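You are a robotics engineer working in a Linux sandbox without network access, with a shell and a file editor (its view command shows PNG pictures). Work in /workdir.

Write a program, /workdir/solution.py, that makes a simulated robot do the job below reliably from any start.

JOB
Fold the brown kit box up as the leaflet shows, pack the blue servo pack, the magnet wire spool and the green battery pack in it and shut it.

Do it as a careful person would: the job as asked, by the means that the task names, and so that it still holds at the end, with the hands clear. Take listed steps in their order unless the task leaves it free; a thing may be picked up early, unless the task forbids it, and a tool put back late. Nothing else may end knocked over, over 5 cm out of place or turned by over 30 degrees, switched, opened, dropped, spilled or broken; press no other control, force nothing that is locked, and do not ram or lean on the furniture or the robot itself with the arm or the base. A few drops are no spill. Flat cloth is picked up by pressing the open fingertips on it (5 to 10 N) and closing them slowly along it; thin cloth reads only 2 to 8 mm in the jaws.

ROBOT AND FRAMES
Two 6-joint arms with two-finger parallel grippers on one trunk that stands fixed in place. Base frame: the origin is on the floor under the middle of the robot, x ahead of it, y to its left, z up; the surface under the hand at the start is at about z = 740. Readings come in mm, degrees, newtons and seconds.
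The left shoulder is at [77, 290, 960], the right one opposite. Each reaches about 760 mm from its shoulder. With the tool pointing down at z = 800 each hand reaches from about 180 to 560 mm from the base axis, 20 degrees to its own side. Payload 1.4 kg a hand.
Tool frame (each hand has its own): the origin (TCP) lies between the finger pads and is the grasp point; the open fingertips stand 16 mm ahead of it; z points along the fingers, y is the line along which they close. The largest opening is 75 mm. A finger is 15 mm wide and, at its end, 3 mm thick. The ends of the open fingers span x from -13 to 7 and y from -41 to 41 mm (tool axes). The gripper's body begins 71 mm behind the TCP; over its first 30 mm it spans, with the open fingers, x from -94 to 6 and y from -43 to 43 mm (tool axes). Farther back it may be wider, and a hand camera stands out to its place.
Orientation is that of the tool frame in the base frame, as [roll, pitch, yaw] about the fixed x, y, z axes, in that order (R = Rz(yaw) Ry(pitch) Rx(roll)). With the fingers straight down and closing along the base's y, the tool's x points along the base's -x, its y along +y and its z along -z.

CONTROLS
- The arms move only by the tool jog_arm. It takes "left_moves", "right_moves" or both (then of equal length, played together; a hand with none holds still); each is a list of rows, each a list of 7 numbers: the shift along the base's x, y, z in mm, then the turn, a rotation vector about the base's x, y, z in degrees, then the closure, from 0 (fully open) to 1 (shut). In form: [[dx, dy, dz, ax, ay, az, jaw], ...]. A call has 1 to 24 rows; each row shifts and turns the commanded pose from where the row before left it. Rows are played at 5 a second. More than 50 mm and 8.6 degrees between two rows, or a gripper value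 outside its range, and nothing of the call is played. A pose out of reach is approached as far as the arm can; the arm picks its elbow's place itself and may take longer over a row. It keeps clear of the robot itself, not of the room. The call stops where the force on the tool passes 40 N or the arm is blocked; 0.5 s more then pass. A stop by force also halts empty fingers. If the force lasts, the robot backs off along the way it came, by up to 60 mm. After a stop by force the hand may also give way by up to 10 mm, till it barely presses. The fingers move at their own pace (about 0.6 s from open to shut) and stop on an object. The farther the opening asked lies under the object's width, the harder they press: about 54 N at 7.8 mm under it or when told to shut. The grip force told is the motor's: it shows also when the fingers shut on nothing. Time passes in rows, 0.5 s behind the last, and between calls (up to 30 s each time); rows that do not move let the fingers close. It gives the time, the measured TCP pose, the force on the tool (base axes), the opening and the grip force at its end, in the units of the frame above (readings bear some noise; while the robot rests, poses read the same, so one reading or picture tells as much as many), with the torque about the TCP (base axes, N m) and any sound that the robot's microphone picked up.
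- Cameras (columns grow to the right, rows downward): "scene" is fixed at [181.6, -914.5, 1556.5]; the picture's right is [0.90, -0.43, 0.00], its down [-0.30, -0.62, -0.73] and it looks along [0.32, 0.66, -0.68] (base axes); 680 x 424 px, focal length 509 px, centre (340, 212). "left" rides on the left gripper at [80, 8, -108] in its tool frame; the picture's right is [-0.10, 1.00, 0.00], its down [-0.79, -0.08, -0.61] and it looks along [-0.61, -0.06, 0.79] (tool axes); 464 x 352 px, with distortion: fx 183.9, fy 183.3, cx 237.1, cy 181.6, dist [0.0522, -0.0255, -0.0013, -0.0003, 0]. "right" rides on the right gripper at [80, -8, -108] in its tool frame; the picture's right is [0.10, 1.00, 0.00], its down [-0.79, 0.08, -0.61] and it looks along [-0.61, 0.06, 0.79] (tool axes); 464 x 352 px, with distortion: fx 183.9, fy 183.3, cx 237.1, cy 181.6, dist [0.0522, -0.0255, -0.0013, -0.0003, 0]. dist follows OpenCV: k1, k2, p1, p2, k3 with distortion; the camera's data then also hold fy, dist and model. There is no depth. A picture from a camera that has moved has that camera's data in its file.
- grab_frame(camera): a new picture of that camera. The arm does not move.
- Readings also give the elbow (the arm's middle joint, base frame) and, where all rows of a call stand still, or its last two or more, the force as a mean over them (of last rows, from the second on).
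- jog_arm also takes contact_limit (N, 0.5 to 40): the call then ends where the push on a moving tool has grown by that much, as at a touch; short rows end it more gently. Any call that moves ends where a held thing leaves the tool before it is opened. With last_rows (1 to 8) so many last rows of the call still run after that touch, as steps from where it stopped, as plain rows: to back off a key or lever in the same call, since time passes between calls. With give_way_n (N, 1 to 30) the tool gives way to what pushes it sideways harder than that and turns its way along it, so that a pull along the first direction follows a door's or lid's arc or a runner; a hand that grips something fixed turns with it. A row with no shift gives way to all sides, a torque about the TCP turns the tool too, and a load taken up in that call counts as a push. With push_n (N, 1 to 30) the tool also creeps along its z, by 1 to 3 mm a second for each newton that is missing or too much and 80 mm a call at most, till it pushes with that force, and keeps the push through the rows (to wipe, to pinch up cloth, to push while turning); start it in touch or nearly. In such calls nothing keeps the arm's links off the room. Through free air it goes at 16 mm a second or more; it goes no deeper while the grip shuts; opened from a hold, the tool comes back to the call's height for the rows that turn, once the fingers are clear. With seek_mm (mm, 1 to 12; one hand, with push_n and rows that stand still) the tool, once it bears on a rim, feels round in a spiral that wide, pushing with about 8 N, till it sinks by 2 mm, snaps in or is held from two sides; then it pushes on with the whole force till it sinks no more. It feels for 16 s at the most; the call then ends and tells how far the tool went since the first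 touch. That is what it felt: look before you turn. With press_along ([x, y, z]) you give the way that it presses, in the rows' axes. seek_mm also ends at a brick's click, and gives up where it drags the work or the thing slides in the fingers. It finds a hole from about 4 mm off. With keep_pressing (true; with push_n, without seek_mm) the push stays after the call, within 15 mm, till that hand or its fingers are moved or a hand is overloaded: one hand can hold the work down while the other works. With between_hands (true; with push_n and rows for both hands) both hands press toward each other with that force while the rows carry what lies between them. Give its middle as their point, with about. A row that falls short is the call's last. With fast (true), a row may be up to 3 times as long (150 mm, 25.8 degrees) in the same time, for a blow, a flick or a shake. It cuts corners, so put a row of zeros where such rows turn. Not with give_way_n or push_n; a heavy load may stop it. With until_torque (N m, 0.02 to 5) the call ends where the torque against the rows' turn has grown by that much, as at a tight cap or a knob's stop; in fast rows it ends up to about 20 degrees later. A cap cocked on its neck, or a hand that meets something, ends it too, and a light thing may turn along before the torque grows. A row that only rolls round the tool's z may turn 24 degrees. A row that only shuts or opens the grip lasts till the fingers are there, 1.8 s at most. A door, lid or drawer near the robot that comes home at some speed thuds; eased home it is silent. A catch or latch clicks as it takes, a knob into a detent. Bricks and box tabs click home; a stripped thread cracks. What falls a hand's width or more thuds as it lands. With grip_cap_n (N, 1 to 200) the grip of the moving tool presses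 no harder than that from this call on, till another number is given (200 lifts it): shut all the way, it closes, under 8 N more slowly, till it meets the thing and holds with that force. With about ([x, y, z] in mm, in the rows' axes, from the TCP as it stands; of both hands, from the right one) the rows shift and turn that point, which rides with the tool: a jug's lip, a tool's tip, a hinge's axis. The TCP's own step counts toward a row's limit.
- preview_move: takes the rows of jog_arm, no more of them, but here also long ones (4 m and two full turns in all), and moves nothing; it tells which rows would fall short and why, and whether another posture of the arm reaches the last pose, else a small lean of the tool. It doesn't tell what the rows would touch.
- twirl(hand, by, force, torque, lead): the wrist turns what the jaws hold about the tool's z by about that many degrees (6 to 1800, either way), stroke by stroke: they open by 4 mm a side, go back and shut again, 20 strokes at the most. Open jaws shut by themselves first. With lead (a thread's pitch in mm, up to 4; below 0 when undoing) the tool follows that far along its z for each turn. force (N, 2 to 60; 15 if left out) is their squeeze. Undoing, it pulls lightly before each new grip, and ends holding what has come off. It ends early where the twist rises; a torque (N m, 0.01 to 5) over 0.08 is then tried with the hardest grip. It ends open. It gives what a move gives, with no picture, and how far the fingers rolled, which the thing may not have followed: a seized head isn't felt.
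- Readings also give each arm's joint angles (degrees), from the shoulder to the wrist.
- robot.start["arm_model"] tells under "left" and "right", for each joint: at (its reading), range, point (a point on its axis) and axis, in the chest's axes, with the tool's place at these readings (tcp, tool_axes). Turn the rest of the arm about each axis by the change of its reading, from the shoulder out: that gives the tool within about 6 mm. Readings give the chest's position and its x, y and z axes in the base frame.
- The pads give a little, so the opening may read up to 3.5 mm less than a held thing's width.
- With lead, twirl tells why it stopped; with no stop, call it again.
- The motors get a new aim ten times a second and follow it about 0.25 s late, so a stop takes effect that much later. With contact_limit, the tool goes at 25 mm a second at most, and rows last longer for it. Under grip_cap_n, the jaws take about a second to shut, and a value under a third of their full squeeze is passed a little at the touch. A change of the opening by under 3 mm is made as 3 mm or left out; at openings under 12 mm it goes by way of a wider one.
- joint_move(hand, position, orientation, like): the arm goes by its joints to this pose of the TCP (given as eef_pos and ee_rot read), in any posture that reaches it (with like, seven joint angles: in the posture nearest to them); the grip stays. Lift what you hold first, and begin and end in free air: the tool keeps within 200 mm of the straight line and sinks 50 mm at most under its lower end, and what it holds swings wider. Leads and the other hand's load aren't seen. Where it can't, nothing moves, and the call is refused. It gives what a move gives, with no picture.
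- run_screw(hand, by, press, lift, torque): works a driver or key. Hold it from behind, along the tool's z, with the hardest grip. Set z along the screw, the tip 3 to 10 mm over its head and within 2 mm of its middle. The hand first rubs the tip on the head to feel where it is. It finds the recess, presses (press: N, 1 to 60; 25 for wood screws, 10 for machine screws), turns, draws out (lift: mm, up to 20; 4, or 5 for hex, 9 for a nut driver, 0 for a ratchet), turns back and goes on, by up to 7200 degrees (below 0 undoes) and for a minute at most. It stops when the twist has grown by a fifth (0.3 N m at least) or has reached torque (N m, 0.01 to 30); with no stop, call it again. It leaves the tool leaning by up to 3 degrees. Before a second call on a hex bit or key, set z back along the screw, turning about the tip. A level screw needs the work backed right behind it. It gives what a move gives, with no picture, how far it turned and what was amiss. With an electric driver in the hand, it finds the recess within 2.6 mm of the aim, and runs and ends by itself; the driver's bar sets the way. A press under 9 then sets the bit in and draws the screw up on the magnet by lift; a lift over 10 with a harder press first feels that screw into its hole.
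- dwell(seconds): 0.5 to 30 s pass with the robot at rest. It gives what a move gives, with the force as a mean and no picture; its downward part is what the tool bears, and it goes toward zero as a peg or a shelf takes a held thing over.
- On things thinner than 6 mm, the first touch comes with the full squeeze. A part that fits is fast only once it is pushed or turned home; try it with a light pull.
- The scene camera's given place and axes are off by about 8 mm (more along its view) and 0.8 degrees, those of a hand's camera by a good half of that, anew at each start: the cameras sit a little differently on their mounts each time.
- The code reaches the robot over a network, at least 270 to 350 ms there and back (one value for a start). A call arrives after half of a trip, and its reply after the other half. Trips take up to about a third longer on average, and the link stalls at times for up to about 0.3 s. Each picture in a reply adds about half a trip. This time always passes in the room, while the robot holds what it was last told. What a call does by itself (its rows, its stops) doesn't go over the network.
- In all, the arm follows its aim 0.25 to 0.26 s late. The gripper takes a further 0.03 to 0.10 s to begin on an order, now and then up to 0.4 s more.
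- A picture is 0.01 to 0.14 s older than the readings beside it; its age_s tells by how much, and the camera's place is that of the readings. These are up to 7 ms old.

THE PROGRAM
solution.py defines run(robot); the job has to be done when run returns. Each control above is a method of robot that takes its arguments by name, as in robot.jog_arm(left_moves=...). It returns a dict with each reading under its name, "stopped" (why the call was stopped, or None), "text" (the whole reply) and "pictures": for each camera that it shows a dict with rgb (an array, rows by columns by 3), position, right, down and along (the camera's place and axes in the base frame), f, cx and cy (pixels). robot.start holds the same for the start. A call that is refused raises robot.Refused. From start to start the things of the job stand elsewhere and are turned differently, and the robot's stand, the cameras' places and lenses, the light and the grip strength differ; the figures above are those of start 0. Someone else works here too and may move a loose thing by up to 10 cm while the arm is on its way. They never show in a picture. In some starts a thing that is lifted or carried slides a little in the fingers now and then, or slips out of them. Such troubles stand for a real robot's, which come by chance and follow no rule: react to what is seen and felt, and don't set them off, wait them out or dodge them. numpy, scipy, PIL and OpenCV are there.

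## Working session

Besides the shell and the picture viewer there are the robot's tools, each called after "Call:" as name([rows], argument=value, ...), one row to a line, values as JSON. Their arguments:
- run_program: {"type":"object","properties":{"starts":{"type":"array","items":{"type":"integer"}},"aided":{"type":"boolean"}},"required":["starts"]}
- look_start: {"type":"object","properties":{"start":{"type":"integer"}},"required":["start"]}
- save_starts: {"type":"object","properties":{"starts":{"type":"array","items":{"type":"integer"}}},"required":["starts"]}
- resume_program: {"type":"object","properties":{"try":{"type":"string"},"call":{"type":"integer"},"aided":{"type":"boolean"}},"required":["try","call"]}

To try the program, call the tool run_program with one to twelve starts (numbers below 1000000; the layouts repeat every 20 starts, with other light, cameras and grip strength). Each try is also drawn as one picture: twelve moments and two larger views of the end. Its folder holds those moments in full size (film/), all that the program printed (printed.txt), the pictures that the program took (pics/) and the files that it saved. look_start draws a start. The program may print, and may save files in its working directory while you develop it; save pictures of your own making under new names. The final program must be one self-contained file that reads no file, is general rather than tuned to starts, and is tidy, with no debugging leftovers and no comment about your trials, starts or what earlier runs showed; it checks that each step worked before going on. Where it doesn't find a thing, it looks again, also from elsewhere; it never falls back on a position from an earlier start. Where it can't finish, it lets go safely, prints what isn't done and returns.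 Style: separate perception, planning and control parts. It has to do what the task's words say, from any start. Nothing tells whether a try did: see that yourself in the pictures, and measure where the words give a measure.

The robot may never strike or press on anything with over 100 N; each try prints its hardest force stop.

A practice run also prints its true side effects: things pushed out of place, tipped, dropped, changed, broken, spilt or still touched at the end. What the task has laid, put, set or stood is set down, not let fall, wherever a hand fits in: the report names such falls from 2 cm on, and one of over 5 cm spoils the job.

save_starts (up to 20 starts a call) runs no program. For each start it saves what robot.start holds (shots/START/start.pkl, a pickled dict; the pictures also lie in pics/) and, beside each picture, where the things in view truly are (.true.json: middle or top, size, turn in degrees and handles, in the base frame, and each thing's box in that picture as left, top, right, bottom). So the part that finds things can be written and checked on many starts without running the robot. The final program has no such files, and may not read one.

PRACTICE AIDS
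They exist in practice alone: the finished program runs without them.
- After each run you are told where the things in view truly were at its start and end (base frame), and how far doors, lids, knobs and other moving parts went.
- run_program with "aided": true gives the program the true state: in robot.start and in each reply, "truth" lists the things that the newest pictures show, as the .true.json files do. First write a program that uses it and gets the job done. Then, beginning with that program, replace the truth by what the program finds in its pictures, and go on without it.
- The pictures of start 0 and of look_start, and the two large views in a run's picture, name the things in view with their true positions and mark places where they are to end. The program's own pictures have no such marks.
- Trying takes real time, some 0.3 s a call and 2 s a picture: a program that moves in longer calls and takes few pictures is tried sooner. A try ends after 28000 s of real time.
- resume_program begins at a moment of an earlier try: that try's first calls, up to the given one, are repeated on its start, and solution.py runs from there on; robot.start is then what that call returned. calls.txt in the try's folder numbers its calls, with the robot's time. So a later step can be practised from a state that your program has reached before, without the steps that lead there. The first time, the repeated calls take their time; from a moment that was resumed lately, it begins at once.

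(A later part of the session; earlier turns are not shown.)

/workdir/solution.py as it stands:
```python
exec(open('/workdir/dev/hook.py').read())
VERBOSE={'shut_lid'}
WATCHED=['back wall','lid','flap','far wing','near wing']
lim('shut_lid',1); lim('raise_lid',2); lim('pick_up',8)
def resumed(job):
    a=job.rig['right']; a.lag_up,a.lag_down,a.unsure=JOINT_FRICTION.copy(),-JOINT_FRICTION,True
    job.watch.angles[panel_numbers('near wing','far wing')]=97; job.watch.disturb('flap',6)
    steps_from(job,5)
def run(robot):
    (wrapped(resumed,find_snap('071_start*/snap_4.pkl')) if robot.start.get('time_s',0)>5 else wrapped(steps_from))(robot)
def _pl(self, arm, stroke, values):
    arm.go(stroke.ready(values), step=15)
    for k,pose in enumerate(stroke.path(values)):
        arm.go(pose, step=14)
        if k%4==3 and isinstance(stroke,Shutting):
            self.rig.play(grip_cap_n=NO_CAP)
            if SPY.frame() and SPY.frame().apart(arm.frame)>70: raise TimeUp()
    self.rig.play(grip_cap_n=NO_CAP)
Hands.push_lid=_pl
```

```bash
cd /workdir; cat src/c_box.py src/e1_room.py
```

```text
# =====================================================================================================
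# The box: panels on creases.  A fold angle is 0 on the flat blank and 90 on the finished box.
# =====================================================================================================

CARD = 2.7
SLOT_Y, SLOT_ENDS = 68.0, (28.0, 64.0)


@dataclass(frozen=True)
class Panel:
    """hinge is a point of the crease to the parent, out leads from it into the panel; all on the flat blank."""
    parent: str
    hinge: tuple
    out: tuple
    outline: tuple


def strip(parent, start, end, half_width, half_end=None):
    """A panel across the blank."""
    half_end = half_end or half_width
    return Panel(parent, (0, start), (0, np.sign(end - start)), ((half_width, start), (half_end, end), (-half_end, end), (-half_width, start)))


def side_panels(name, side):
    def panel(parent, hinge, out, *outline):
        return Panel(parent, (side * hinge[0], hinge[1]), (side * out[0], out[1]), tuple((side * x, y) for x, y in outline))

    wall = name + " side"
    return {wall: panel("floor", (84, 0), (1, 0), (84, -71.2), (133.4, -71.2), (133.4, 71.2), (84, 71.2)),
            name + " front ear": panel(wall, (0, 71.2), (0, 1), (87, 71.2), (131, 71.2), (131, 112), (120, 129.8), (87, 129.8)),
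            name + " back ear": panel(wall, (0, -71.2), (0, -1), (87, -71.2), (131, -71.2), (131, -108), (120, -126.4), (87, -126.4)),
            name + " wing": panel("lid", (79.5, 0), (1, 0), (79.5, -128), (93, -135), (107, -151), (121, -176), (121, -240), (79.5, -256))}


PANELS = {"floor": strip(None, -74.5, 74.5, 84), "front wall": strip("floor", 74.5, 123.7, 84),
          "wall top": strip("front wall", 123.7, 130.3, 81), "inner wall": strip("wall top", 130.3, 176, 80.5, 79.5),
          "back wall": strip("floor", -74.5, -123.7, 84), "lid": strip("back wall", -123.7, -262.7, 79.5),
          "flap": strip("lid", -262.7, -302.7, 75, 63), **side_panels("far", 1), **side_panels("near", -1)}
PANEL_NAMES = list(PANELS)
PARENTS = [PANEL_NAMES.index(panel.parent or "floor") for panel in PANELS.values()]
HINGES = vec(*[(*panel.hinge, 0) for panel in PANELS.values()])
HINGE_AXES = np.cross([(*panel.out, 0) for panel in PANELS.values()], Z)


def panel_numbers(*names):
    return [PANEL_NAMES.index(name) for name in names]


def carried_by(number):
    """A panel and all that hang on it."""
    return [number] + [k for child, parent in enumerate(PARENTS) if parent == number != child for k in carried_by(child)]


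def panel_sides(panel):
    """Start, end and outward normal of each side of a panel."""
    corners = vec(*[(*corner, 0) for corner in panel.outline])
    for a, b in zip(corners, np.roll(corners, -1, 0)):
        normal = np.cross(b - a, Z) / norm(b - a)
        yield a, b, normal * np.sign(normal @ (a - corners.mean(0)))


PANEL_BOUNDS = vec(*[([(*normal[:2], -normal @ a) for a, _, normal in panel_sides(panel)] * 2)[:6] for panel in PANELS.values()])


class Rims:
    """Points along the sides of all panels, and on the slots in the floor and their ends.  crease is the panel
    whose fold a point lies on, or 0."""

    def __init__(self, step=7.0):
        sides = [(number, a + (b - a) * share, normal) for number, panel in enumerate(PANELS.values())
                 for a, b, normal in panel_sides(panel) if norm(b - a) > 10
                 for share in np.linspace(0, 1, 2 * round(norm(b - a) / step) + 1)[1::2]]
        slots = [(0, vec(side * x, SLOT_Y, 1), Y) for side in (-1, 1) for x in np.linspace(*SLOT_ENDS, 7)[1:-1]]
        ends = [(0, vec(side * x, SLOT_Y, 1), side * way * X) for side in (-1, 1) for x, way in zip(SLOT_ENDS, (1, -1))]
        self.panel, self.place, self.normal = map(np.array, zip(*sides, *slots, *ends))
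        self.along = np.cross(Z, self.normal)
        self.slot, self.slot_end = (np.repeat([0, 1, 2], [len(sides), len(slots), len(ends)]) == k for k in (1, 2))
        beyond = np.c_[(self.place + self.normal)[:, :2], np.ones(len(self.place))]
        inside = (np.einsum("pkj,nj->npk", PANEL_BOUNDS, beyond) < 0).all(-1)
        self.crease = np.where(inside.any(1), np.maximum(inside.argmax(1), self.panel), 0)


RIMS = Rims()


class Shape:
    """The box with its panels at given fold angles, in the box frame."""

    def __init__(self, angles):
        self.angles = angles
        self.axes, self.origins = turn(HINGE_AXES, angles), np.tile(CARD / 2 * Z, (len(PANELS), 1))
        for k, parent in list(enumerate(PARENTS))[1:]:
            self.axes[k] = self.axes[parent] @ self.axes[k]
            self.origins[k] = self.origins[parent] + (self.axes[parent] - self.axes[k]) @ HINGES[k]

    def place(self, panels, flat):
        return self.origins[panels] + apply(self.axes[panels], flat)

    def rim_points(self):
        return self.place(RIMS.panel, RIMS.place)

    def first_hit(self, eye, points, skip):
        """How far behind each point its line of sight first meets a panel other than skip."""
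        local_eye = apply(np.swapaxes(self.axes, 1, 2), eye - self.origins)
        rays = (points - eye) @ self.axes
        share = -local_eye[:, 2:] / (rays[..., 2] + 1e-9)
        hits = local_eye[:, None, :2] + share[..., None] * rays[..., :2]
        inside = (hits @ np.swapaxes(PANEL_BOUNDS[..., :2], 1, 2) + PANEL_BOUNDS[:, None, :, 2] < 0).all(-1) & (share > 0)
        inside[skip, np.arange(len(points))] = False
        return (np.where(inside, share, 99).min(0) - 1) * norm(points - eye)


@dataclass(frozen=True, eq=False)
class Part:
    """A thing to be packed: its length, width and height, the way that its hue leads off the table's (with the
    span from none to all of it), and its place and heading in the box."""
    name: str
    size: tuple
    hue: tuple
    berth: Frame
    round: bool = False
    bevel: float = 0.0

    def outline(self):
        """Points round its foot, and their outward normals."""
        if self.round:
            normals = apply(turn(Z, np.arange(0, 360, 15.0)), X)
            return normals * self.size[0] / 2, normals
        sides = [(way * (normal + share * along), way * normal) for normal, along in ((X, Y), (Y, X)) for way in (-1, 1)
                 for share in np.linspace(-0.85, 0.85, 6)]
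        places, normals = map(np.array, zip(*sides))
        return places * self.size / 2, normals

    def fits_at(self, place):
        """Whether it lies in the box at this place, clear of where the wings and the flap come down."""
        return (np.abs(place.to_base(self.outline()[0])[:, :2] + (0, 5)) < (79, 70)).all()

    def like(self, place, other):
        """The same place of the part, by the heading that is nearest to another's."""
        return Frame(place.origin, other.yaw + wrap(place.yaw - other.yaw, 180) * (not self.round))

    def span(self, facing):
        """Its width between jaws that are turned to it by this angle."""
        return self.size[0] if facing % 180 else self.size[1]


PARTS = [Part("blue servo pack", (66, 44, 24), ((-1, -0.3), 0.15, 0.55), Frame(vec(-30, -28, CARD), 0)),
         Part("magnet wire spool", (48, 48, 23), ((1, 0), 0.6, 1.0), Frame(vec(-22, 27, CARD), 90), True),
         Part("green battery pack", (60, 32, 22), ((-0.2, 1), 0.1, 0.4), Frame(vec(40, 0, CARD), 90), bevel=1.5)]


# =====================================================================================================
# Planning: room for the arms
# =====================================================================================================

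HOVER = 72.0           # height at which a fingertip clears the walls
AMPLE_ROOM, FAIR_ROOM, LEAST_ROOM = 24.0, 10.0, -12.0
MOST_LEAD = 110.0      # the robot takes an aim much farther from the tool than this for a blocked arm
REST = {"left": (vec(290, 345, 925), tool_axes(0)), "right": (vec(290, -345, 925), tool_axes(0))}
NOTHING = np.zeros((0, 3))


def other_hand(hand):
    return "left" if hand == "right" else "right"


@dataclass
class Site:
    """The arms, the frame in which poses are given, and what is in the way."""
    chains: dict
    frame: Frame
    slabs: list


@dataclass
class Pose:
    """A point of the hand at a place, where it pushes with a force.  load outlines a part between the jaws."""
    place: np.ndarray
    axes: np.ndarray
    point: np.ndarray
    gap: float = 0.0
    force: np.ndarray = None
    load: np.ndarray = None

    @property
    def push(self):
        return ZERO if self.force is None else self.force

    def raised(self, height):
        return Pose(self.place * vec(1, 1, 0) + height * Z, self.axes, self.point, self.gap)

    def backed(self, way):
        """Drawn back along the fingers."""
        return Pose(self.place - way * self.axes[..., 2], self.axes, self.point, self.gap)

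    def tool(self, frame):
        """The TCP's pose in the base frame."""
        return frame.to_base(self.place - apply(self.axes, self.point)), frame.axes @ self.axes

    def moved(self, old, new):
        """This pose of the old frame, given in the new one."""
        return Pose(new.from_base(old.to_base(self.place)), turn(Z, old.yaw - new.yaw) @ self.axes, self.point, self.gap)


@dataclass
class Stance:
    """A hand, the values chosen for its step, the room that is left, and the balls that its arm passes through."""
    hand: str
    values: tuple
    room: float
    balls: np.ndarray


class Step:
    """Something that a hand does.  poses(kind, *values) lists poses that it passes through; each value has a range
    (least, best, most, the room that it is worth to stay at the best)."""
    hands, kinds, ranges = HANDS, (0, 180), ()

    def poses(self, kind, *values):
        raise NotImplementedError

    def cost(self, values):
        low, best, high, worth = vec(*self.ranges).T
        return (worth * ((values - best) / np.maximum(high - best, best - low)) ** 2).sum(-1)


def finger_point(axes, direction, gap):
    """The tip (tool frame) of the finger that stands on this side of the hand."""
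    side = np.sign(np.sum(axes[..., 1] * direction, -1))
    return FINGERTIP + side[..., None] * Y * gap / 2


def finger_outline(gap):
    """Points on the wedge-shaped fingers, in the tool frame; the first two are their tips."""
    return vec(*[FINGERTIP + side * (gap / 2 + 2) * Y for side in (-1, 1)],
               *[(7 - share * 1.15 * h, side * (gap / 2 + back * (3 + 0.36 * h)), 16 - h)
                 for h in (14, 28, 42, 56, 70, 85) for share in (0, 0.5, 1) for side in (-1, 1) for back in (0, 1)])


def room_to_slabs(slabs, points, radii=0.0):
    return reduce(np.minimum, [(slab.room(points) - radii).min(-1) for slab in slabs], np.full(points.shape[:-2], 99.0))


def arm_clearance(slabs, position, axes, outline, balls):
    """How far an arm and the outline of its hand stay from the slabs and, but for the fingertips, from the table."""
    points = np.concatenate([position[..., None, :] + outline @ np.swapaxes(axes, -1, -2), balls[..., BEHIND_FINGERS, :]], -2)
    radii = np.r_[np.zeros(len(outline)), BALLS[BEHIND_FINGERS, 4]]
    return np.minimum(room_to_slabs(slabs, points, radii), (points[..., 2] - radii - TABLE_Z)[..., 2:].min(-1))


def assess(site, hand, pose):
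    """The room that a pose leaves, and the balls that outline the arm as it is aimed and as it stands."""
    chain, (position, axes) = site.chains[hand], pose.tool(site.frame)
    q, reach = chain.solve(position, axes)
    aim = q + chain.deflection(q, site.frame.to_base(pose.place), apply(site.frame.axes, pose.push))
    balls = chain.balls(np.stack([aim, q]))
    clearance = arm_clearance(site.slabs, position, axes, finger_outline(pose.gap), balls[1])
    if pose.load is not None:
        clearance = np.minimum(clearance, room_to_slabs(site.slabs, site.frame.to_base(pose.load)))
    lead = norm(chain.tcp(aim)[0] - position)
    rooms = [reach + 10, joint_room(aim), *room_to_shelf(balls), AMPLE_ROOM + (MOST_LEAD - 15 - lead) / 4, 12 + 2 * clearance]
    return np.min(rooms, 0), balls


def room_for(site, step, hand, kind, values, avoid=()):
    """The room that a step leaves for a stack of values; avoid lists the other arm's balls in its poses."""
    rooms, balls = zip(*[assess(site, hand, pose) for pose in step.poses(kind, *values.T)])
    rooms += tuple(room_between(own, other[:, None]).min(0) for own in balls for other in avoid)
    return np.minimum(reduce(np.minimum, rooms), AMPLE_ROOM)


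def choose(site, step, hands=None, avoid=()):
    """The stance that suits a step best."""
    low, _, high, _ = vec(*step.ranges).T
    options = [(*search(lambda values: room_for(site, step, hand, kind, values, avoid) - step.cost(values), low, high, 20 + 20 * len(low)),
                hand, kind) for hand in hands or step.hands for kind in step.kinds]
    found, _, hand, kind = max(options, key=lambda option: option[1])
    values = (kind, *map(np.asarray, found))
    return Stance(hand, values, room_for(site, step, hand, kind, found[None], avoid)[0],
                  np.array([assess(site, hand, pose)[1] for pose in step.poses(*values)]))


def rate_stations(site, steps, stations):
    """How well the worst of some steps could be done with the box at each station (x, y, yaw)."""
    site = Site(site.chains, station_frame(stations), site.slabs)
    merits = [np.full(len(stations), AMPLE_ROOM)]
    for step in steps:
        low, _, high, _ = vec(*step.ranges).T
        shares = np.stack([np.arange(12) / 11, (np.arange(12) * 0.382 + 0.5) % 1], -1)
        values = low + (high - low) * shares[:, ::-1][:, -len(low):]
        merits.append(np.max([room_for(site, step, hand, kind, values) - step.cost(values)
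                              for hand in step.hands for kind in step.kinds], (0, 2)))
    return np.min(merits, 0)


def station_frame(stations):
    return Frame((stations * vec(1, 1, 0) + TABLE_Z * Z)[..., None, :], stations[..., 2:])


def choose_station(site, outline, steps, later=()):
    """A frame to which the box can be slid, with more room for steps and if it may be for later ones; None if
    it is best left where it is."""
    here = np.r_[site.frame.origin[:2], site.frame.yaw][None]

    def free(stations, count):
        path = site.frame.toward(station_frame(stations), vec(0, 0.25, 0.5, 0.75, 1)[:, None, None])
        rooms = np.array([room_to_slabs([slab], path.to_base(outline)) for slab in site.slabs])
        return stations[((rooms.min(1) > np.minimum(rooms[:, 0], 2) - 3) & (rooms[:, -1] > 2)).all(0)][:count]

    def merit(stations):
        way = site.frame.apart(station_frame(stations))[:, 0]
        return rate_stations(site, steps, stations) + 0.3 * np.maximum(rate_stations(site, later, stations), -10) - way / 80

    if rate_stations(site, steps, here)[0] >= FAIR_ROOM:
        return None
    random = np.random.default_rng(0)
    stations = np.vstack([here, free(random.uniform((280, -130, -25), (440, 160, 35), (4000, 3)), 70)])
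    best = stations[np.argsort(-merit(stations))[:5]]
    stations = np.vstack([here, best, free(best[random.integers(len(best), size=300)] + random.normal(size=(300, 3)) * (10, 14, 4), 45)])
    merits = merit(stations)
    x, y, yaw = stations[merits.argmax()]
    return Frame(vec(x, y, TABLE_Z), yaw) if merits.max() > merits[0] + 3 else None


def plan_route(site, hand, start, goal, other, outline):
    """Postures that lead from start to goal, over the slabs and around the other arm's balls; None if there are
    none.  outline holds the points of the fingers and of what they carry."""
    chain, lifts = site.chains[hand], np.arange(0, 170, 12.0)
    rest = chain.joints(*REST[hand])
    routes = []
    for via in ([], [(start + goal + 2 * rest) / 4], [np.r_[(goal + rest)[:3] / 2, goal[3:]]], [rest]):
        corners = [start, *via, goal]
        position, axes = chain.tcp(np.vstack([np.linspace(a, b, 14, endpoint=False) for a, b in zip(corners, corners[1:])] + [goal]))
        way = np.r_[0, np.cumsum(norm(np.diff(position, axis=0)))]
        q, reach = chain.solve(position + scaled(Z, lifts)[:, None], axes)
        balls = chain.balls(q)
        clearance = arm_clearance(site.slabs, position + scaled(Z, lifts)[:, None], axes, outline, balls)
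        wanted = 4 + 14 * ramp(np.minimum(way, way[-1] - way), 10, 70)
        rooms = np.min([reach + 18, room_between(balls, other), room_to_shelf(balls) + 4, 12 + 2 * (clearance - wanted)], 0)
        needed = lifts[np.minimum(rooms, 12).argmax(0)]
        lift = (needed - 0.8 * np.maximum(np.abs(way - way[:, None]) - 15, 0)).max(1)
        room = rooms[np.searchsorted(lifts, lift - 1), np.arange(len(way))][2:-2].min()
        routes.append((min(room, 12) - way[-1] / 300, room, np.vstack([chain.joints(position + scaled(Z, lift), axes), goal])))
        if room >= 12:
            break
    _, room, route = max(routes, key=lambda option: option[0])
    return route if room > LEAST_ROOM else None


def viewpoints(site, hand, spot, other):
    """Poses from which a hand's camera can look at a spot."""
    poses = [Pose(spot * vec(1, 1, 0) + apply(turn(Z, yaw), vec(-back, 0, height)), tool_axes(yaw), FINGERTIP, FULL_GAP)
             for yaw in range(-140, 141, 40) for back, height in ((0, 105), (80, 125), (60, 205))]
    rated = [(pose, *assess(site, hand, pose)) for pose in poses]
    return [pose for pose, room, balls in rated if min(room - 8, room_between(balls[1], other) + 4) > FAIR_ROOM]
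```

```bash
cd /workdir; ls runs | tail -40; ls dev old; cat dev/rp.py; grep -n "shut\|SHUT" runs/076_start12/out.txt | head
```

```text
060_start12
060_start17
060_start18
060_start3
060_start6
060_start9
061_start12
061_start15
061_start17
061_start18
062_start12
062_start15
062_start17
062_start18
062_start3
062_start6
063_start12
063_start15
063_start17
063_start18
063_start3
063_start6
064_start12
064_start15
064_start17
064_start18
064_start3
064_start6
065_start12
066_start12
067_start12
068_start12
069_start12
070_start12
071_start12
072_start12
073_start12
074_start12
075_start12
076_start12
dev:
__pycache__
balls.pkl
blk.py
blk2.py
cal.pkl
cfit.py
cfit2.py
cfit3.py
cfit4.py
chk.py
cm.py
cmd.py
csamp.py
csamp2.py
cval.py
data.py
dry.py
ed.py
fr.py
hook.py
kfit.py
kin0.py
kin1.py
kp.py
kp2.py
lay.py
lg.py
lv.py
ov.py
p1.py
p2.py
pv.py
rp.py
rw.py
samp1.pkl
samp2.pkl
samp3.pkl
samp4.pkl
sheet.py
sol_fold.py
tips.py
tr.py
v0.py
v1.py
v2.py
v3.py
v4.py
v5.py
v6.py
w0.py
w1.py
w2.py
w3.py
w4.py
w5.py
x0.py
x1.py
x2.py
x3.py
y0.py
y1.py
y2.py
y3.py
y4.py
y5.py
y6.py
y7.py

old:
hook_ctx4.py
src10
src11
src12
src8
src9
src_c16a
src_c16b
src_c17a
src_ctx4
"""rp.py RUN START a b [panels]: per call, the calibrated fingertip in the true box frame;  rp.py RUN START pics i j k: contact sheet"""
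import sys; sys.path.insert(0,'/workdir/dev')
from data import *
d=glob.glob('/workdir/runs/%03d_start%s'%(int(sys.argv[1]),sys.argv[2]))[0]; log=pickle.load(open(d+'/log.pkl','rb'))
SHORT=dict(zip(PANEL_NAMES,'floor fw wt iw bw lid flap fs ffe fbe fwg ns nfe nbe nwg'.split()))
base=0
if os.path.exists(d+'/base.txt'): base=int(open(d+'/base.txt').read())
if sys.argv[3]=='pics':
    ims=[]
    for i in map(int,sys.argv[4:]):
        k,kw,r=log[i-base]; cam,data=list(r['pictures'].items())[0]; im=np.asarray(data['rgb'],np.uint8)[...,::-1]
        im=im[::-1,::-1].copy() if cam!='scene' else cv2.resize(im[60:320,70:413],(464,352)); cv2.putText(im,'%d %s'%(i,cam),(4,18),0,.55,(0,255,255),2); ims.append(im)
    grid(ims,min(3,len(ims))); sys.exit()
sn=sorted(glob.glob(d+'/snap_*.pkl')); off={h:pickle.load(open(sn[0],'rb'))['cams'][h][0] for h in HANDS} if sn else pickle.load(open(d+'/off.pkl','rb'))
a,b=map(int,sys.argv[3:5]); W=sys.argv[5].split(',') if sys.argv[5:] else []; T={}
for i,(k,kw,r) in enumerate(log):
    seen={tname(t['name']):t for t in r.get('truth',[])}; T.update(seen)
    if not a<=i+base<=b: continue
    f=T['floor']; f=Frame(vec(*f['centre'][:2],740),wrap(f['yaw']+180)); s='%d %s'%(i+base,k[:4]+' '+kw.get('camera',''))
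    for h in HANDS:
        if kw.get(h+'_moves'):
            q=Chain(h).joints(*read_pose(r,h)); p,ax=Chain(h,off[h]).tcp(q); A=f.axes.T@ax
            w=r[h+'_gripper_width']; s+='%s n%d %s%s z%s w%.0f/%.0f G%.0f F%s'%(h[0],len(kw[h+'_moves']),f.from_base(p+ax@(FINGERTIP-w/2*Y)).round(0),f.from_base(p+ax@(FINGERTIP+w/2*Y)).round(0),np.degrees(np.arcsin(A[:2,2])).round(0),w,75*(1-kw[h+'_moves'][-1][6]),r[h+'_finger_force'],(f.axes.T@vec(*r[h+'_contact_force'])).round(0))
    if k=='jog_arm': print(re.sub(r'\[ ','[',re.sub(' +',' ',s.replace('jog_','').replace('. ',' ').replace('.]',']'))),'(%.0f,%.0f,%.0f)'%(*f.origin[:2],f.yaw),*['%s=%.0f'%(SHORT[n],t['now']) for n,t in seen.items() if SHORT.get(n) in W and 'now' in t],r.get('heard') or '',(r.get('stopped') or '')[11:60])
40:481/1120 SHUT_LID  r 0 -12 -10 room 24
83:523/1194 FAILED shutting the lid the right hand fell short: row 4 (row 4: joint 4 at its end (1 is at the shoulder); short by 16.0 mm and 1.0 degrees)
```

```bash
cd /workdir; cat src/a_geom.py src/b_kin.py; cat src/d5_watch.py
```

```text
"""Fold the kit box, pack the three parts in it and shut it.

Units are mm, degrees and newtons.  The box frame has its origin on the table under the middle of the box's
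floor; its x points to the far side wall and its y to the front (the wall that is rolled over).
"""
import re
from dataclasses import dataclass, field
from functools import reduce

import cv2
import numpy as np
from scipy.optimize import least_squares
from scipy.spatial.transform import Rotation

# =====================================================================================================
# Geometry
# =====================================================================================================

TABLE_Z = 740.0
X, Y, Z = np.eye(3)
ZERO = np.zeros(3)
DOWN = np.diag([-1.0, 1.0, -1.0])


class Failed(Exception):
    """A step of the job could not be done."""


def vec(*values):
    return np.array(values, float)


def cos(angle):
    return np.cos(np.radians(angle))


def sin(angle):
    return np.sin(np.radians(angle))


def wrap(angle, period=360.0):
    return (angle + period / 2) % period - period / 2


def norm(v):
    return np.linalg.norm(v, axis=-1)


def heading(v):
    return np.degrees(np.arctan2(v[..., 1], v[..., 0]))


def turn(axis, angle=1.0):
    """Rotation matrices for the rotation vectors axis * angle."""
    w = np.asarray(axis, float) * np.asarray(angle, float)[..., None]
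    return Rotation.from_rotvec(w.reshape(-1, 3), degrees=True).as_matrix().reshape(w.shape + (3,))


def turn_of(matrix):
    return Rotation.from_matrix(matrix).as_rotvec(degrees=True)


def apply(matrix, v):
    return np.einsum("...ij,...j->...i", matrix, v)


def scaled(v, share):
    return np.asarray(share)[..., None] * v


def ramp(value, low, high):
    return np.clip((value - low) / (high - low), 0, 1)


def tool_axes(yaw, tilt=ZERO):
    """Fingers down and turned by yaw, then the hand's top leant along the level vector tilt by its length."""
    return turn(np.cross(Z, tilt)) @ turn(Z, yaw) @ DOWN


@dataclass
class Frame:
    """A level frame, or a stack of them, given in the base frame."""
    origin: np.ndarray
    yaw: float

    @property
    def axes(self):
        return turn(Z, self.yaw)

    def to_base(self, p):
        return self.origin + apply(self.axes, p)

    def from_base(self, p):
        return apply(turn(Z, -self.yaw), p - self.origin)

    def carrying(self, local):
        """A frame that is given in this one, in the base frame."""
        return Frame(self.to_base(local.origin), self.yaw + local.yaw)

    def relative(self, other):
        return Frame(self.from_base(other.origin), other.yaw - self.yaw)

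    def toward(self, other, share):
        return Frame(self.origin + scaled(other.origin - self.origin, share), self.yaw + share * wrap(other.yaw - self.yaw))

    def apart(self, other):
        """About how far the box's panels lie from where they would be in the other frame."""
        return norm((other.origin - self.origin)[..., :2]) + 2 * abs(wrap(other.yaw - self.yaw))


BASE = Frame(vec(0, 0, TABLE_Z), 0.0)


def search(merit, low, high, count, rounds=4):
    """The best values within bounds and their merit, by sampling ever more narrowly."""
    random = np.random.default_rng(0)
    values = random.uniform(low, high, (2 * count, len(low)))
    for _ in range(rounds):
        merits = merit(values)
        best = values[np.argsort(-merits)[:count // 8]]
        near = best[random.integers(len(best) // 2, size=count)] + random.normal(size=(count, len(low))) * 0.7 * best.std(0)
        values = np.vstack([best, np.clip(near, low, high)])
    return best[0], merits.max()

# =====================================================================================================
# The arms: kinematics, compliance and the room they take up.  All of it works on stacks of poses.
# =====================================================================================================

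HANDS = ("left", "right")
SHOULDER = {"left": vec(60, 300, 960), "right": vec(60, -300, 960)}
WRIST_TO_TCP = vec(44, 0, 166.25)
UPPER_ARM, FOREARM, WRIST_LINK = vec(0, 0, 264), vec(-60, 0, 245), vec(0, 0, 74)
JOINT_LOW, JOINT_HIGH = vec(-140, -88, 2, -88, -88, -118), vec(140, 118, 175, 88, 88, 118)
JOINT_STIFFNESS = vec(76, 76, 76, 13, 13, 10)       # N m / rad
JOINT_FRICTION = vec(0.25, 1.2, 0.8, 0.9, 0.55, 0.5)  # lag in degrees
FINGERTIP, HEEL = vec(4, 0, 16), vec(-93, 0, -60)
FULL_GAP = 75.0
SHELF_FRONT, SHELF_BOTTOM, SHELF_TOP = 160.0, 792.0, 864.0

# Balls that outline an arm: link (0 tool, 1 and 2 wrist, 3 forearm, 4 upper arm), centre in its axes, radius.
BALL_PAIRS = [(0, -5, 40, 29, 6), (0, 6, 51, -29, 6), (0, 1, 60, -66, 5), (0, -54, 55, -28, 3), (0, -95, 14, -101, 3),
              (0, -52, 63, -76, 3), (0, -91, 59, -59, 5), (0, -21, 30, -23, 6), (2, -84, 20, -4, 12),
              (2, -9, 19, -71, 29), (3, -15, 27, -12, 21), (3, 63, 21, -242, 37), (3, 15, 42, -215, 40)]
BALL_SINGLES = [(0, -16, 7, -115, 17), (0, -44, -2, -92, 10), (0, 95, 2, -125, 10), (0, 39, -4, -127, 4),
                (0, 90, -4, -107, 4), (0, -89, 8, -62, 8), (1, -3, 1, 12, 30), (1, -4, -1, -15, 29), (2, 11, 0, 32, 21),
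                (2, -68, 0, 11, 29), (2, -67, -1, -21, 31), (2, 0, 0, -58, 46), (2, -39, 0, -29, 31),
                (3, -13, 1, 6, 32), (3, -2, 0, -32, 43), (3, 0, 0, -89, 35), (3, 0, 0, -135, 32), (3, 0, 0, -185, 30),
                (4, 3, 0, -54, 45), (4, 2, 1, -110, 36)]
BALLS = np.vstack([BALL_PAIRS, np.multiply(BALL_PAIRS, [1, 1, -1, 1, 1]), BALL_SINGLES]).astype(float)
BEHIND_FINGERS = (BALLS[:, 0] > 0) | (BALLS[:, 3] < -50)
BALL_REACH = (BALLS[:, 4:] + BALLS[:, 4]).astype(np.float32)


class Chain:
    """The kinematics of one arm.  q are joint angles as the motors read them; the true ones differ by offsets."""

    def __init__(self, hand, offsets=0.0):
        self.hand, self.shoulder, self.offsets = hand, SHOULDER[hand], offsets

    def joints(self, position, axes):
        return self.solve(position, axes)[0]

    def solve(self, position, axes):
        """Joint angles for TCP poses, and roughly how many mm are left to the end of the arm's range.  That ends short of
        the straight arm, where the joints' friction reads as a great force."""
        wrist = position - apply(axes, WRIST_TO_TCP) - self.shoulder
        swing = heading(wrist)
        m = turn(Z, -swing) @ axes
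        pitch = np.degrees(np.arctan2(m[..., 0, 2], m[..., 2, 2])) % 360
        r = norm(wrist[..., :2]) - 20 - WRIST_LINK[2] * sin(pitch)
        z = wrist[..., 2] - WRIST_LINK[2] * cos(pitch)
        upper, fore = norm(UPPER_ARM), norm(FOREARM)
        bend = np.arccos(np.clip((r * r + z * z - upper ** 2 - fore ** 2) / (2 * upper * fore), -1, 1))
        lift = np.degrees(np.arctan2(r, z) - np.arctan2(fore * np.sin(bend), upper + fore * np.cos(bend)))
        elbow = np.degrees(bend + np.arctan2(-FOREARM[0], FOREARM[2]))
        q = np.stack([swing, lift, elbow, pitch - lift - elbow, -np.degrees(np.arcsin(np.clip(m[..., 1, 2], -1, 1))),
                      np.degrees(np.arctan2(m[..., 1, 0], m[..., 1, 1]))], -1) - self.offsets
        stretch = np.interp(upper + fore - np.hypot(r, z), (-500, 0, 8, 24, 500), (-500, -16, -10, 14, 500))
        return q, np.minimum(stretch, joint_room(q))

    def links(self, q):
        """Places and axes of the six joints' links, from the shoulder out."""
        q = q + self.offsets
        axes = [turn(Z, q[..., 0])]
        for axis, k in ((Y, 1), (Y, 2), (Y, 3), (X, 4), (Z, 5)):
            axes.append(axes[-1] @ turn(axis, q[..., k]))
        places = [self.shoulder + 0 * q[..., :3]]
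        for link, offset in zip(axes, (20 * X, UPPER_ARM, FOREARM, WRIST_LINK, ZERO)):
            places.append(places[-1] + apply(link, offset))
        return places, axes

    def tcp(self, q):
        places, axes = self.links(q)
        return places[5] + apply(axes[5], WRIST_TO_TCP), axes[5]

    def deflection(self, q, point, force, torque=ZERO):
        """How far the joints' aim has to lie beyond q for the hand to push with this force at this place."""
        places, axes = self.links(q)
        torques = [np.sum(link[..., k] * (np.cross(point - place, force) + torque), -1)
                   for place, link, k in zip(places, axes, (2, 1, 1, 1, 0, 2))]
        return np.degrees(np.stack(torques, -1) / 1000 / JOINT_STIFFNESS)

    def balls(self, q):
        places, axes = self.links(q)
        origins = np.stack([places[5] + apply(axes[5], WRIST_TO_TCP), places[4], places[4], places[3], places[2]], -2)
        link = BALLS[:, 0].astype(int)
        return origins[..., link, :] + apply(np.stack(axes[:0:-1], -3)[..., link, :, :], BALLS[:, 1:4])


def joint_room(q):
    return 2 * np.minimum(q - JOINT_LOW, JOINT_HIGH - q).min(-1)


def read_pose(reading, hand):
    return vec(*reading[hand + "_eef_pos"]), Rotation.from_euler("xyz", reading[hand + "_ee_rot"], degrees=True).as_matrix()


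def room_to_shelf(centres):
    ahead = np.maximum(centres[..., 0] - SHELF_FRONT, -20)
    beside = np.maximum(centres[..., 2] - SHELF_TOP, SHELF_BOTTOM - centres[..., 2])
    gap = np.where(beside > 0, np.hypot(np.maximum(ahead, 0), beside), np.maximum(ahead, beside))
    return (gap - BALLS[:, 4]).min(-1)


def room_between(a, b):
    """Between the balls of two arms; their last centimetre counts threefold."""
    a, b = ((centres - SHOULDER["left"]).astype(np.float32) for centres in (a, b))
    square = (a * a).sum(-1)[..., :, None] + (b * b).sum(-1)[..., None, :] - 2 * a @ np.swapaxes(b, -1, -2)
    gap = (np.sqrt(np.abs(square)) - BALL_REACH).min((-1, -2))
    return np.minimum(gap - 8, 3 * (gap - 10))


# =====================================================================================================
# Perception: what is known of the work place
# =====================================================================================================

class Watch:
    """Keeps the box's frame and folds, the clutter and the parts' places (of packed ones: in the box frame) up to
    date from pictures."""

    def __init__(self, robot):
        self.robot = robot
        self.cameras = {hand: HandCamera(hand, robot.start) for hand in HANDS}
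        self.chains = {hand: camera.chain for hand, camera in self.cameras.items()}
        self.palettes, self.latest, self.places, self.packed = {}, {}, {}, {}
        self.frame, self.drift, self.clutter = BASE, 0.0, []
        self.angles, self.doubts = np.zeros((2, len(PANELS)))
        self.other_cases = []

    def grab(self, camera):
        return Picture(self.robot.grab_frame(camera=camera)["pictures"][camera])

    def angle(self, panel):
        return self.angles[PANEL_NAMES.index(panel)]

    def sure_of(self, panels):
        return (self.doubts[panel_numbers(*panels)] < KNOWN).all()

    def expect(self, case, *other_cases):
        """The box is handled.  Each case tells how its folds may come out, as {panel: (angle, doubt)}; with no
        doubt, a fold is locked.  The next picture that can tell them apart decides."""
        self.angles, self.doubts = self.folds(case)
        self.other_cases, self.drift = other_cases, max(self.drift, 8)

    def folds(self, case):
        angles, doubts = self.angles.copy(), self.doubts.copy()
        for number, fold in zip(panel_numbers(*case), case.values()):
            angles[number], doubts[number] = fold
        return angles, doubts

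    def disturb(self, panel, doubt):
        number = PANEL_NAMES.index(panel)
        if self.doubts[number] or not self.angles[number]:
            self.doubts[number] = max(doubt, self.doubts[number])

    def loose_panels(self):
        return [name for name in PANEL_NAMES if not self.sure_of([name])]

    def place_of(self, part):
        return self.frame.carrying(self.packed[part]) if part in self.packed else self.places.get(part)

    def note_part(self, part, place):
        self.places.pop(part, None)
        self.packed.pop(part, None)
        if place and part.fits_at(self.frame.relative(place)):
            self.packed[part] = self.frame.relative(place)
        elif place:
            self.places[part] = place

    def slabs(self, box=True, without=None):
        parts = [Slab(patch(self.place_of(part).to_base(part.outline()[0]), 4), part.size[2] + CARD)
                 for part in PARTS if part is not without and (part in self.places or part in self.packed and box)]
        return self.clutter + parts + (box_slabs(self.frame, self.angles) if box else [])

    def guess_frame(self, pictures):
        """A first frame for the flat blank, from a picture of the scene camera."""
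        picture = pictures[-1].tint(Palette.learn(pictures))
        eye = picture.eye.from_base(Frame(vec(380, 30, TABLE_Z), 0.0))
        seen = BoxFit(picture, Sighting(eye, pose_play(eye, 60, 17, 6, 0.6), self.angles, self.doubts)).solve(6000)
        spin = picture.eye.axes @ seen.eye.axes.T
        ray = spin @ -seen.eye.place
        return Frame(picture.eye.place + ray * (TABLE_Z - picture.eye.place[2]) / ray[2], heading(spin @ X)), seen.good

    def survey(self, scene, pictures):
        """Measure the arms and map the table from each hand's pictures; tells whether that came out well."""
        frame, found = self.guess_frame(scene)
        views = {self.cameras[hand]: [] for hand in pictures}
        for camera, seen in views.items():
            self.palettes[camera.hand] = Palette.learn(pictures[camera.hand])
            for picture in pictures[camera.hand]:
                self.latest[camera.hand] = picture.tint(self.palettes[camera.hand])
                eye = picture.eye.from_base(frame)
                play = pose_play(eye, *((15, 1.5) if found else (60, 15)), 10, 4, eye.place + 60 * Z)
                seen.append((picture, BoxFit(picture, Sighting(eye, play, self.angles, self.doubts)).solve(2500 if found else 8000)))
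            if sum(sighting.good for _, sighting in seen) < 3:
                return False
        self.frame, misfit = calibrate(frame, views)
        eyes = [(picture, sighting.eye.to_base(self.frame)) for seen in views.values() for picture, sighting in seen if sighting.good]
        for part in PARTS:
            place, fit = max((find_part(picture, eye, part) for picture, eye in eyes), key=lambda find: find[1])
            if fit > PART_FOUND:
                self.places[part] = place
        self.clutter = [find_clutter(eyes, self.frame, self.places.values())]
        return misfit < 1.5

    def box_fit(self, picture, eye, drift, case):
        eye = eye.from_base(self.frame)
        return BoxFit(picture, Sighting(eye, pose_play(eye, drift, drift / 3, 3.5, 0.8), *self.folds(case)))

    def foresee(self, hand, position, axes):
        """What a picture from this pose of the hand would leave in doubt."""
        fit = self.box_fit(self.latest[hand], self.cameras[hand].mount.on(position, axes), max(self.drift, 8), {})
        return fit.sighting(fit.start, foreseen=True)

    def sight(self, picture, eye, case):
        """The box in a picture: near its last place or, if it shows much better so, farther off."""
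        seen = self.box_fit(picture, eye, self.drift + 2, case).solve(600 + int(40 * self.drift))
        if seen.match < 0.8:
            moved = self.box_fit(picture, eye, 55, case).solve(5000)
            turned = norm(turn_of(moved.eye.axes @ eye.from_base(self.frame).axes.T))
            if moved.match > 0.75 and moved.support > 1.3 * seen.support + 8 and turned < 50:
                return moved
        return seen

    def see_box(self, hand):
        """Look for the box with a hand's camera.  Gives the box's frame as that arm has to take it for work
        under its fingers, or None if the picture doesn't tell."""
        camera = self.cameras[hand]
        picture = self.latest[hand] = self.grab(hand).tint(self.palettes[hand])
        seen, *rivals = sorted((self.sight(picture, camera.eye(picture), case) for case in ({}, *self.other_cases)),
                               key=lambda sighting: -sighting.evidence)
        if any(seen.evidence - rival.evidence < 4 and np.abs(seen.angles - rival.angles).max() > 25 for rival in rivals):
            return None
        (position, axes), (own_position, own_axes) = camera.tool(picture), seen.eye.carrier(camera.mount)
        spin = axes @ own_axes.T
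        spot = (position + axes @ FINGERTIP) * vec(1, 1, 0) + TABLE_Z * Z
        own_spot = own_position + spin.T @ (spot - position)
        if not seen.good or seen.doubt_at(own_spot) > 4:
            return None
        yaw = heading(spin @ X)
        self.frame = Frame((position - spin @ own_position) * vec(1, 1, 0) + TABLE_Z * Z, yaw)
        self.angles, self.other_cases = np.minimum(seen.angles, STEEPEST), []
        self.doubts = np.where(seen.doubts > 0, np.maximum(seen.doubts, 2), 0)
        self.drift = min(self.drift, seen.doubt_at(ZERO))
        return Frame(spot - turn(Z, yaw) @ own_spot, yaw)

    def see_parts(self, hand, parts):
        """Look for parts with a hand's camera; gives those that it shows well.  In the box, the walls hide so much of
        them that only a plain shift counts."""
        picture = self.latest[hand] = self.grab(hand).tint(self.palettes[hand])
        eye = self.cameras[hand].eye(picture)
        finds = {part: find_part(picture, eye, part) for part in parts}
        found = {part: place for part, (place, fit) in finds.items() if fit > PART_FOUND and norm(place.origin - eye.place) < 480}
        for part, place in found.items():
            if part not in self.packed or norm((place.origin - self.place_of(part).origin)[:2]) > 15:
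                self.note_part(part, place)
        return found
```

```bash
cd /workdir; ls runs/058_start*; ls runs | grep -E "^05[0-9]" | tr '\n' ' '; sed -n 40,84p runs/076_start12/out.txt | cut -c1-190
```

```text
calls.txt
film
film.png
log.pkl
out.txt
pics
printed.txt
solution.py
050_start15 051_start15 052_start15 053_start15 054_start15 055_start15 056_start15 057_start15 058_start15 059_start1 059_start10 059_start12 059_start17 059_start18 059_start3 059_start6 059_start9 481/1120 SHUT_LID  r 0 -12 -10 room 24
482/1122     r g[ -12. -222.  153.] e[-6.  4.  2.] F[ 4. -3. -2.] w68/68 flap=34 nwg=97 fwg=98 bw=45
483/1124     r g[ -12. -177.  186.] e[-3.  2.  1.] F[ 5. -4.  1.] w68/68 flap=36 lid=2 nwg=97 fwg=98 bw=58
484/1126     r g[ -12. -124.  205.] e[-5.  3. -2.] F[ 5. -3. -1.] w68/68 flap=38 lid=5 nwg=97 fwg=97 bw=71
485/1129     r g[-12. -68. 209.] e[-6.  0. -5.] F[ 6. -1.  2.] w68/68 flap=44 lid=7 nwg=97 fwg=97 bw=84
486/1130     r g[-12. -17. 200.] e[-8. -3. -9.] F[-1. -1.  3.] w68/68 flap=50 lid=15 nwg=97 fwg=97 bw=90
487/1132     r g[-12.  21. 179.] e[ -8.  -4. -10.] F[0. 0. 5.] w68/68 flap=53 lid=31 nwg=97 fwg=97 bw=90
488/1133     r g[-12.  29. 173.] e[ -8.  -4. -11.] F[ 1. -1.  4.] w68/68 flap=52 lid=36 nwg=97 fwg=97 bw=90
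489/1135     r g[-12.  -8. 121.] e[-9. -6. -8.] F[-0. -3.  2.] w72/73 flap=42 lid=42 nwg=97 fwg=97 bw=90
490/1136     r g[-12.  57. 157.] e[-4.  1.  1.] F[-4. -3.  0.] w72/73 flap=45 lid=41 nwg=97 fwg=97 bw=90
491/1138     r g[-12.  64. 131.] e[-2.  5.  1.] F[-4. -2.  2.] w67/67 flap=59 lid=50 nwg=97 fwg=97 bw=90
492/1140     r g[-12.  66. 112.] e[-2.  5.  1.] F[-4. -2.  1.] w61/62 flap=62 lid=64 nwg=97 fwg=97 bw=83
493/1141     r g[-12.  64.  95.] e[-2.  6. -0.] F[-5. -3. -0.] w56/56 flap=62 lid=70 nwg=97 fwg=97 bw=84
494/1142     r g[-12.  59.  84.] e[-6. -2. -2.] F[-5. -3.  0.] w50/51 flap=60 lid=75 nwg=97 fwg=97 bw=85
495/1144     r g[-12.  56.  74.] e[-6.  1. -2.] F[-6. -5. -0.] w48/47 flap=58 lid=78 nwg=97 fwg=97 bw=86
496/1145     r g[-12.  56.  68.] e[-6. -1.  0.] F[-6. -5.  2.] w44/45 flap=57 lid=80 nwg=97 fwg=97 bw=86
497/1146     r g[-12.  56.  61.] e[-5. -2. -4.] F[-1. -0.  2.] w44/45 flap=55 lid=84 nwg=97 fwg=97 bw=87
498/1147     r g[-12.  59.  56.] e[-6. -4. -2.] F[-6. -5.  2.] w44/46 flap=53 lid=86 nwg=96 fwg=97 bw=87
499/1148     r g[-12.  62.  53.] e[-2. -3.  1.] F[-4. -6.  1.] w48/47 flap=49 lid=85 nwg=96 fwg=97 bw=87
500/1152     r g[-12.  23.  52.] e[ -9. -11.   1.] F[ 1.  1. 11.] w60/60 flap=6 lid=89 nwg=96 fwg=97 bw=90
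501/1153     r g[-12.  23.  52.] e[-10.  -9.   0.] F[ 2.  0. 17.] w60/60 flap=4 lid=88 nwg=96 fwg=97 bw=90
502/1157     r g[-12. -36. 212.] e[-4. -1. -3.] F[3. 1. 0.] w66/68 flap=21 lid=55 nwg=96 fwg=97 bw=55
503/1157  see r m0.96/157 (334,25,23) z+2 T(344,26,25) bw 53/55(2) lid 56/55(2) flap 19/21(4)
504/1165 NOTE [('right hand out of reach, approached as far as the arm can', 'row 23 (row 23: joint 4 at its end (1 is at the shoulder); short b
504/1165 STOP ('the right hand fell short: row 23 (row 23: joint 4 at its end (1 is at the shoulder); short by 24.0 mm and 1
504/1165 LETGO
505/1166 NOTE [('right hand out of reach, approached as far as the arm can', "row 1 (row 1: the arm can't take that pose from this posture; shor
507/1169 NOTE [('right hand out of reach, approached as far as the arm can', 'row 2 (row 2: joint 4 at its end (1 is at the shoulder); short by 
510/1173  see r m0.99/108 (334,26,23) z+2 T(344,26,25) flap 24/25(3)
512/1178  see r m0.95/83 (333,26,23) z+3 T(344,26,25) 
513/1180 NOTE [('right hand out of reach, approached as far as the arm can', 'row 1 (row 1: joint 4 at its end (1 is at the shoulder); short by 
514/1181 NOTE [('right hand out of reach, approached as far as the arm can', 'row 1 (row 1: joint 4 at its end (1 is at the shoulder); short by 
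514/1181 STOP ('the right hand fell short: row 1 (row 1: joint 4 at its end (1 is at the shoulder); short by 23.0 mm and 4.0
514/1181 LETGO
515/1183 NOTE [('right hand out of reach, approached as far as the arm can', 'row 4 (row 4: joint 4 at its end (1 is at the shoulder); short by 
518/1186  see r m0.98/110 (336,26,23) z+0 T(344,26,25) 
520/1189  see r m0.97/112 (333,26,23) z+2 T(344,26,25) 
521/1191 NOTE [('right hand out of reach, approached as far as the arm can', 'row 1 (row 1: joint 4 at its end (1 is at the shoulder); short by 
522/1192 NOTE [('right hand out of reach, approached as far as the arm can', 'row 1 (row 1: joint 4 at its end (1 is at the shoulder); short by 
522/1192 STOP ('the right hand fell short: row 1 (row 1: joint 4 at its end (1 is at the shoulder); short by 23.0 mm and 4.0
522/1192 LETGO
523/1194 NOTE [('right hand out of reach, approached as far as the arm can', 'row 4 (row 4: joint 4 at its end (1 is at the shoulder); short by 
523/1194 STOP ('the right hand fell short: row 4 (row 4: joint 4 at its end (1 is at the shoulder); short by 16.0 mm and 1.0
523/1194 FAILED shutting the lid the right hand fell short: row 4 (row 4: joint 4 at its end (1 is at the shoulder); short by 16.0 mm and 1.0 degrees)
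523/1194 LETGO
```

```bash
cd /workdir; python dev/rp.py 76 12 481 505 bw,lid,flap,nwg,fwg 2>&1 | cut -c1-170
```

```text
481 r n3 [-35 -343 108][-34 -290 152] z[11 38] w68/68 G0 F[-3 4 0] (333,45,23) flap=33 lid=-2 nwg=97 fwg=98 bw=31  
482 r n8 [-36 -263 115][-33 -211 160] z[10 40] w68/68 G0 F[4 -3 -2] (333,45,23) flap=34 lid=0 nwg=97 fwg=98 bw=45  
483 r n5 [-30 -221 147][-29 -169 191] z[10 40] w68/68 G0 F[5 -4 1] (333,45,23) flap=36 lid=2 nwg=97 fwg=98 bw=58  
484 r n8 [-30 -167 163][-29 -115 208] z[10 40] w68/68 G0 F[5 -3 -1] (333,45,23) flap=38 lid=5 nwg=97 fwg=97 bw=71  
485 r n8 [-30 -114 165][-28 -61 209] z[10 39] w68/68 G0 F[6 -1 2] (333,45,23) flap=44 lid=7 nwg=97 fwg=97 bw=84  
486 r n4 [-31 -67 153][-29 -14 196] z[9 38] w68/68 G0 F[-1 -1 3] (333,45,23) flap=50 lid=15 nwg=97 fwg=97 bw=90  
487 r n4 [-31 -30 131][-28 23 174] z[9 38] w68/68 G1 F[0 0 5] (333,45,23) flap=53 lid=31 nwg=97 fwg=97 bw=90  
488 r n1 [-31 -22 123][-28 31 167] z[9 38] w68/68 G1 F[1 -1 4] (333,45,23) flap=52 lid=36 nwg=97 fwg=97 bw=90  
489 r n6 [-30 -15 118][-28 39 165] z[8 40] w72/73 G0 F[-0 -3 2] (331,51,21) flap=42 lid=42 nwg=97 fwg=97 bw=90  
490 r n2 [-27 -14 125][-28 48 161] z[8 30] w72/73 G1 F[-4 -3 0] (330,59,21) flap=45 lid=41 nwg=97 fwg=97 bw=90  
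491 r n2 [-25 -5 118][-26 59 136] z[9 16] w67/67 G1 F[-4 -2 2] (330,59,21) flap=59 lid=50 nwg=97 fwg=97 bw=90  
492 r n2 [-25 0 112][-26 61 117] z[9 6] w61/62 G1 F[-4 -2 1] (330,59,21) flap=62 lid=64 nwg=97 fwg=97 bw=83  
493 r n2 [-26 14 103][-26 69 99] z[9 -3] w56/56 G1 F[-5 -3 -0] (333,52,21) flap=62 lid=70 nwg=97 fwg=97 bw=84  
494 r n2 [-28 26 97][-27 75 86] z[8 -13] w50/51 G0 F[-5 -3 0] (340,36,24) flap=60 lid=75 nwg=97 fwg=97 bw=85  
495 r n2 [-28 33 90][-26 79 76] z[8 -17] w48/47 G0 F[-6 -4 -0] (341,33,24) flap=58 lid=78 nwg=97 fwg=97 bw=86  
496 r n2 [-28 38 87][-27 80 73] z[7 -19] w44/45 G1 F[-6 -5 2] (343,29,24) flap=57 lid=80 nwg=97 fwg=97 bw=86  
497 r n2 [-28 38 76][-27 80 61] z[7 -19] w44/45 G0 F[-1 -0 2] (344,28,24) flap=55 lid=84 nwg=97 fwg=97 bw=87  
498 r n2 [-28 40 73][-27 82 58] z[7 -19] w44/46 G1 F[-7 -5 2] (344,27,24) flap=53 lid=86 nwg=96 fwg=97 bw=87  
499 r n2 [-25 42 75][-23 87 59] z[8 -19] w48/47 G0 F[-5 -5 1] (344,27,24) flap=49 lid=85 nwg=96 fwg=97 bw=87  
500 r n11 [-31 41 58][-27 100 63] z[8 5] w60/60 G1 F[1 0 11] (344,26,25) flap=6 lid=89 nwg=96 fwg=97 bw=90  
501 r n4 [-32 43 57][-29 102 62] z[8 5] w60/60 G0 F[2 0 17] (344,26,25) flap=4 lid=88 nwg=96 fwg=97 bw=90  
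502 r n13 [-33 -59 171][-29 -8 214] z[12 38] w66/68 G0 F[3 0 0] (344,26,25) flap=21 lid=55 nwg=96 fwg=97 bw=55  
504 r n24 [-12 -143 213][-5 -98 205] z[1 -11] w46/47 G0 F[-8 -3 -4] (344,26,25) flap=21 lid=53 fwg=97 nwg=96 bw=52  
505 r n8 [-13 -151 213][-4 -91 202] z[1 -11] w62/62 G0 F[-1 -0 -0] (344,26,25) flap=21 lid=53 fwg=97 nwg=96 bw=52  
```

```bash
cd /workdir; tail -c 5500 runs/058_start15/solution.py; echo ------; cut -c1-200 runs/058_start15/out.txt | tail -50
```

```text
exec(open('/workdir/dev/hook.py').read())
@wrapped
def run(robot):
    rig=boot(robot)
    t_lid2(rig)
    if ang('lid')<80: t_lid2(rig,3)
------
r [  0. -35.] room-15
8 90.0 r g[-35.  -82.7 164.1] e[-1.3  3.1  1.9] F[-2.7 -2.4 -0.7] w75 [82,9,47,95,91] B(343,-10,741)-6/0 fla
9 132.0 r g[-35.   -6.6 128. ] e[-1.4  1.3  2. ] F[-3.4 -4.1  0.3] w72 [90,40,48,95,91] B(343,-10,741)-6/0 fla
10 134 48 r g[-35.   51.1 151. ] e[-1.3 -4.3  0.7] F[2.  2.2 1.2] w69 [90,40,59,95,91] B(343,-10,741)-6/0 fla
12 140 60 r g[-35.   60.7 131.1] e[-2.5 -2.2 -1.4] F[-2.7 -2.9 -0.1] w69 [90,45,74,95,91] B(343,-10,741)-7/0 fla
13 146 76 r g[-35.   64.6 108.4] e[-2.3 -4.5 -1. ] F[-3.2 -4.2  1.5] w63 [90,52,89,95,91] B(343,-10,741)-7/0 fla
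15 152 88 r g[-35.   65.4  88.8] e[-1.9 -6.  -0.8] F[-4.  -4.2  1.2] w59 [90,60,98,95,91] B(343,-10,741)-7/0 fla
16 156 98 r g[-35.   62.9  75.7] e[-1.5 -8.5  5.8] F[-2.2 -2.7  1.6] w53 [87,65,106,95,91] B(343,-10,741)-7/0 fla
17 159 102 r g[-35.   61.8  68. ] e[ -2.3 -12.5  10.4] F[-1.  -2.3  1.2] w50 [84,70,111,95,91] B(343,-10,741)-7/0 fla
19 162 104 r g[-35.   61.   65.7] e[ -2.9 -16.4   5.3] F[3.  4.7 1.9] w47 [86,75,118,95,90] B(341,-14,741)-6/0 fla
20 166 102 r g[-35.   62.4  64.2] e[ -3.  -18.4   9.9] F[3.4 5.5 5.6] w45 [85,75,122,95,90] B(341,-15,741)-6/0 fla
21 170 r g[-35.   22.8  69.1] e[ -4.6 -15.1  -3.1] F[ 2.6  2.7 -0.2] w60 [89,82,94,95,90] B(340,-15,741)-6/0 fla
22 180 r g[-35.   24.5  51.9] e[-5.2 -9.8 -4.6] F[ 0.7 -1.1  4.8] w60 [90,92,88,95,90] B(340,-15,741)-6/0 wt=
23 pressed r g[-35.   24.5  51.9] e[-5.5 -9.6 -4.9] F[-0.2 -2.9  7.8] w60 [90,92,88,95,90] B(340,-15,741)-6/0 wt=
25 off r g[-35.   24.5  63.9] e[-1.4 -3.4 -1.3] F[ 0.4 -0.4 -1.9] w60 [87,92,88,95,90] B(340,-15,741)-6/0 wt=
26 off r g[-35.   24.5  93.9] e[-0.3  0.4  2.6] F[-0.7  0.4 -1.4] w60 [87,92,88,95,90] B(340,-15,741)-6/0 wt=
29 end [87,?,88,?,?] B(340,-15,741)-6/0 bw=
31 end [87,?,88,?,?] B(340,-15,741)-6/0 bw=
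end None
```

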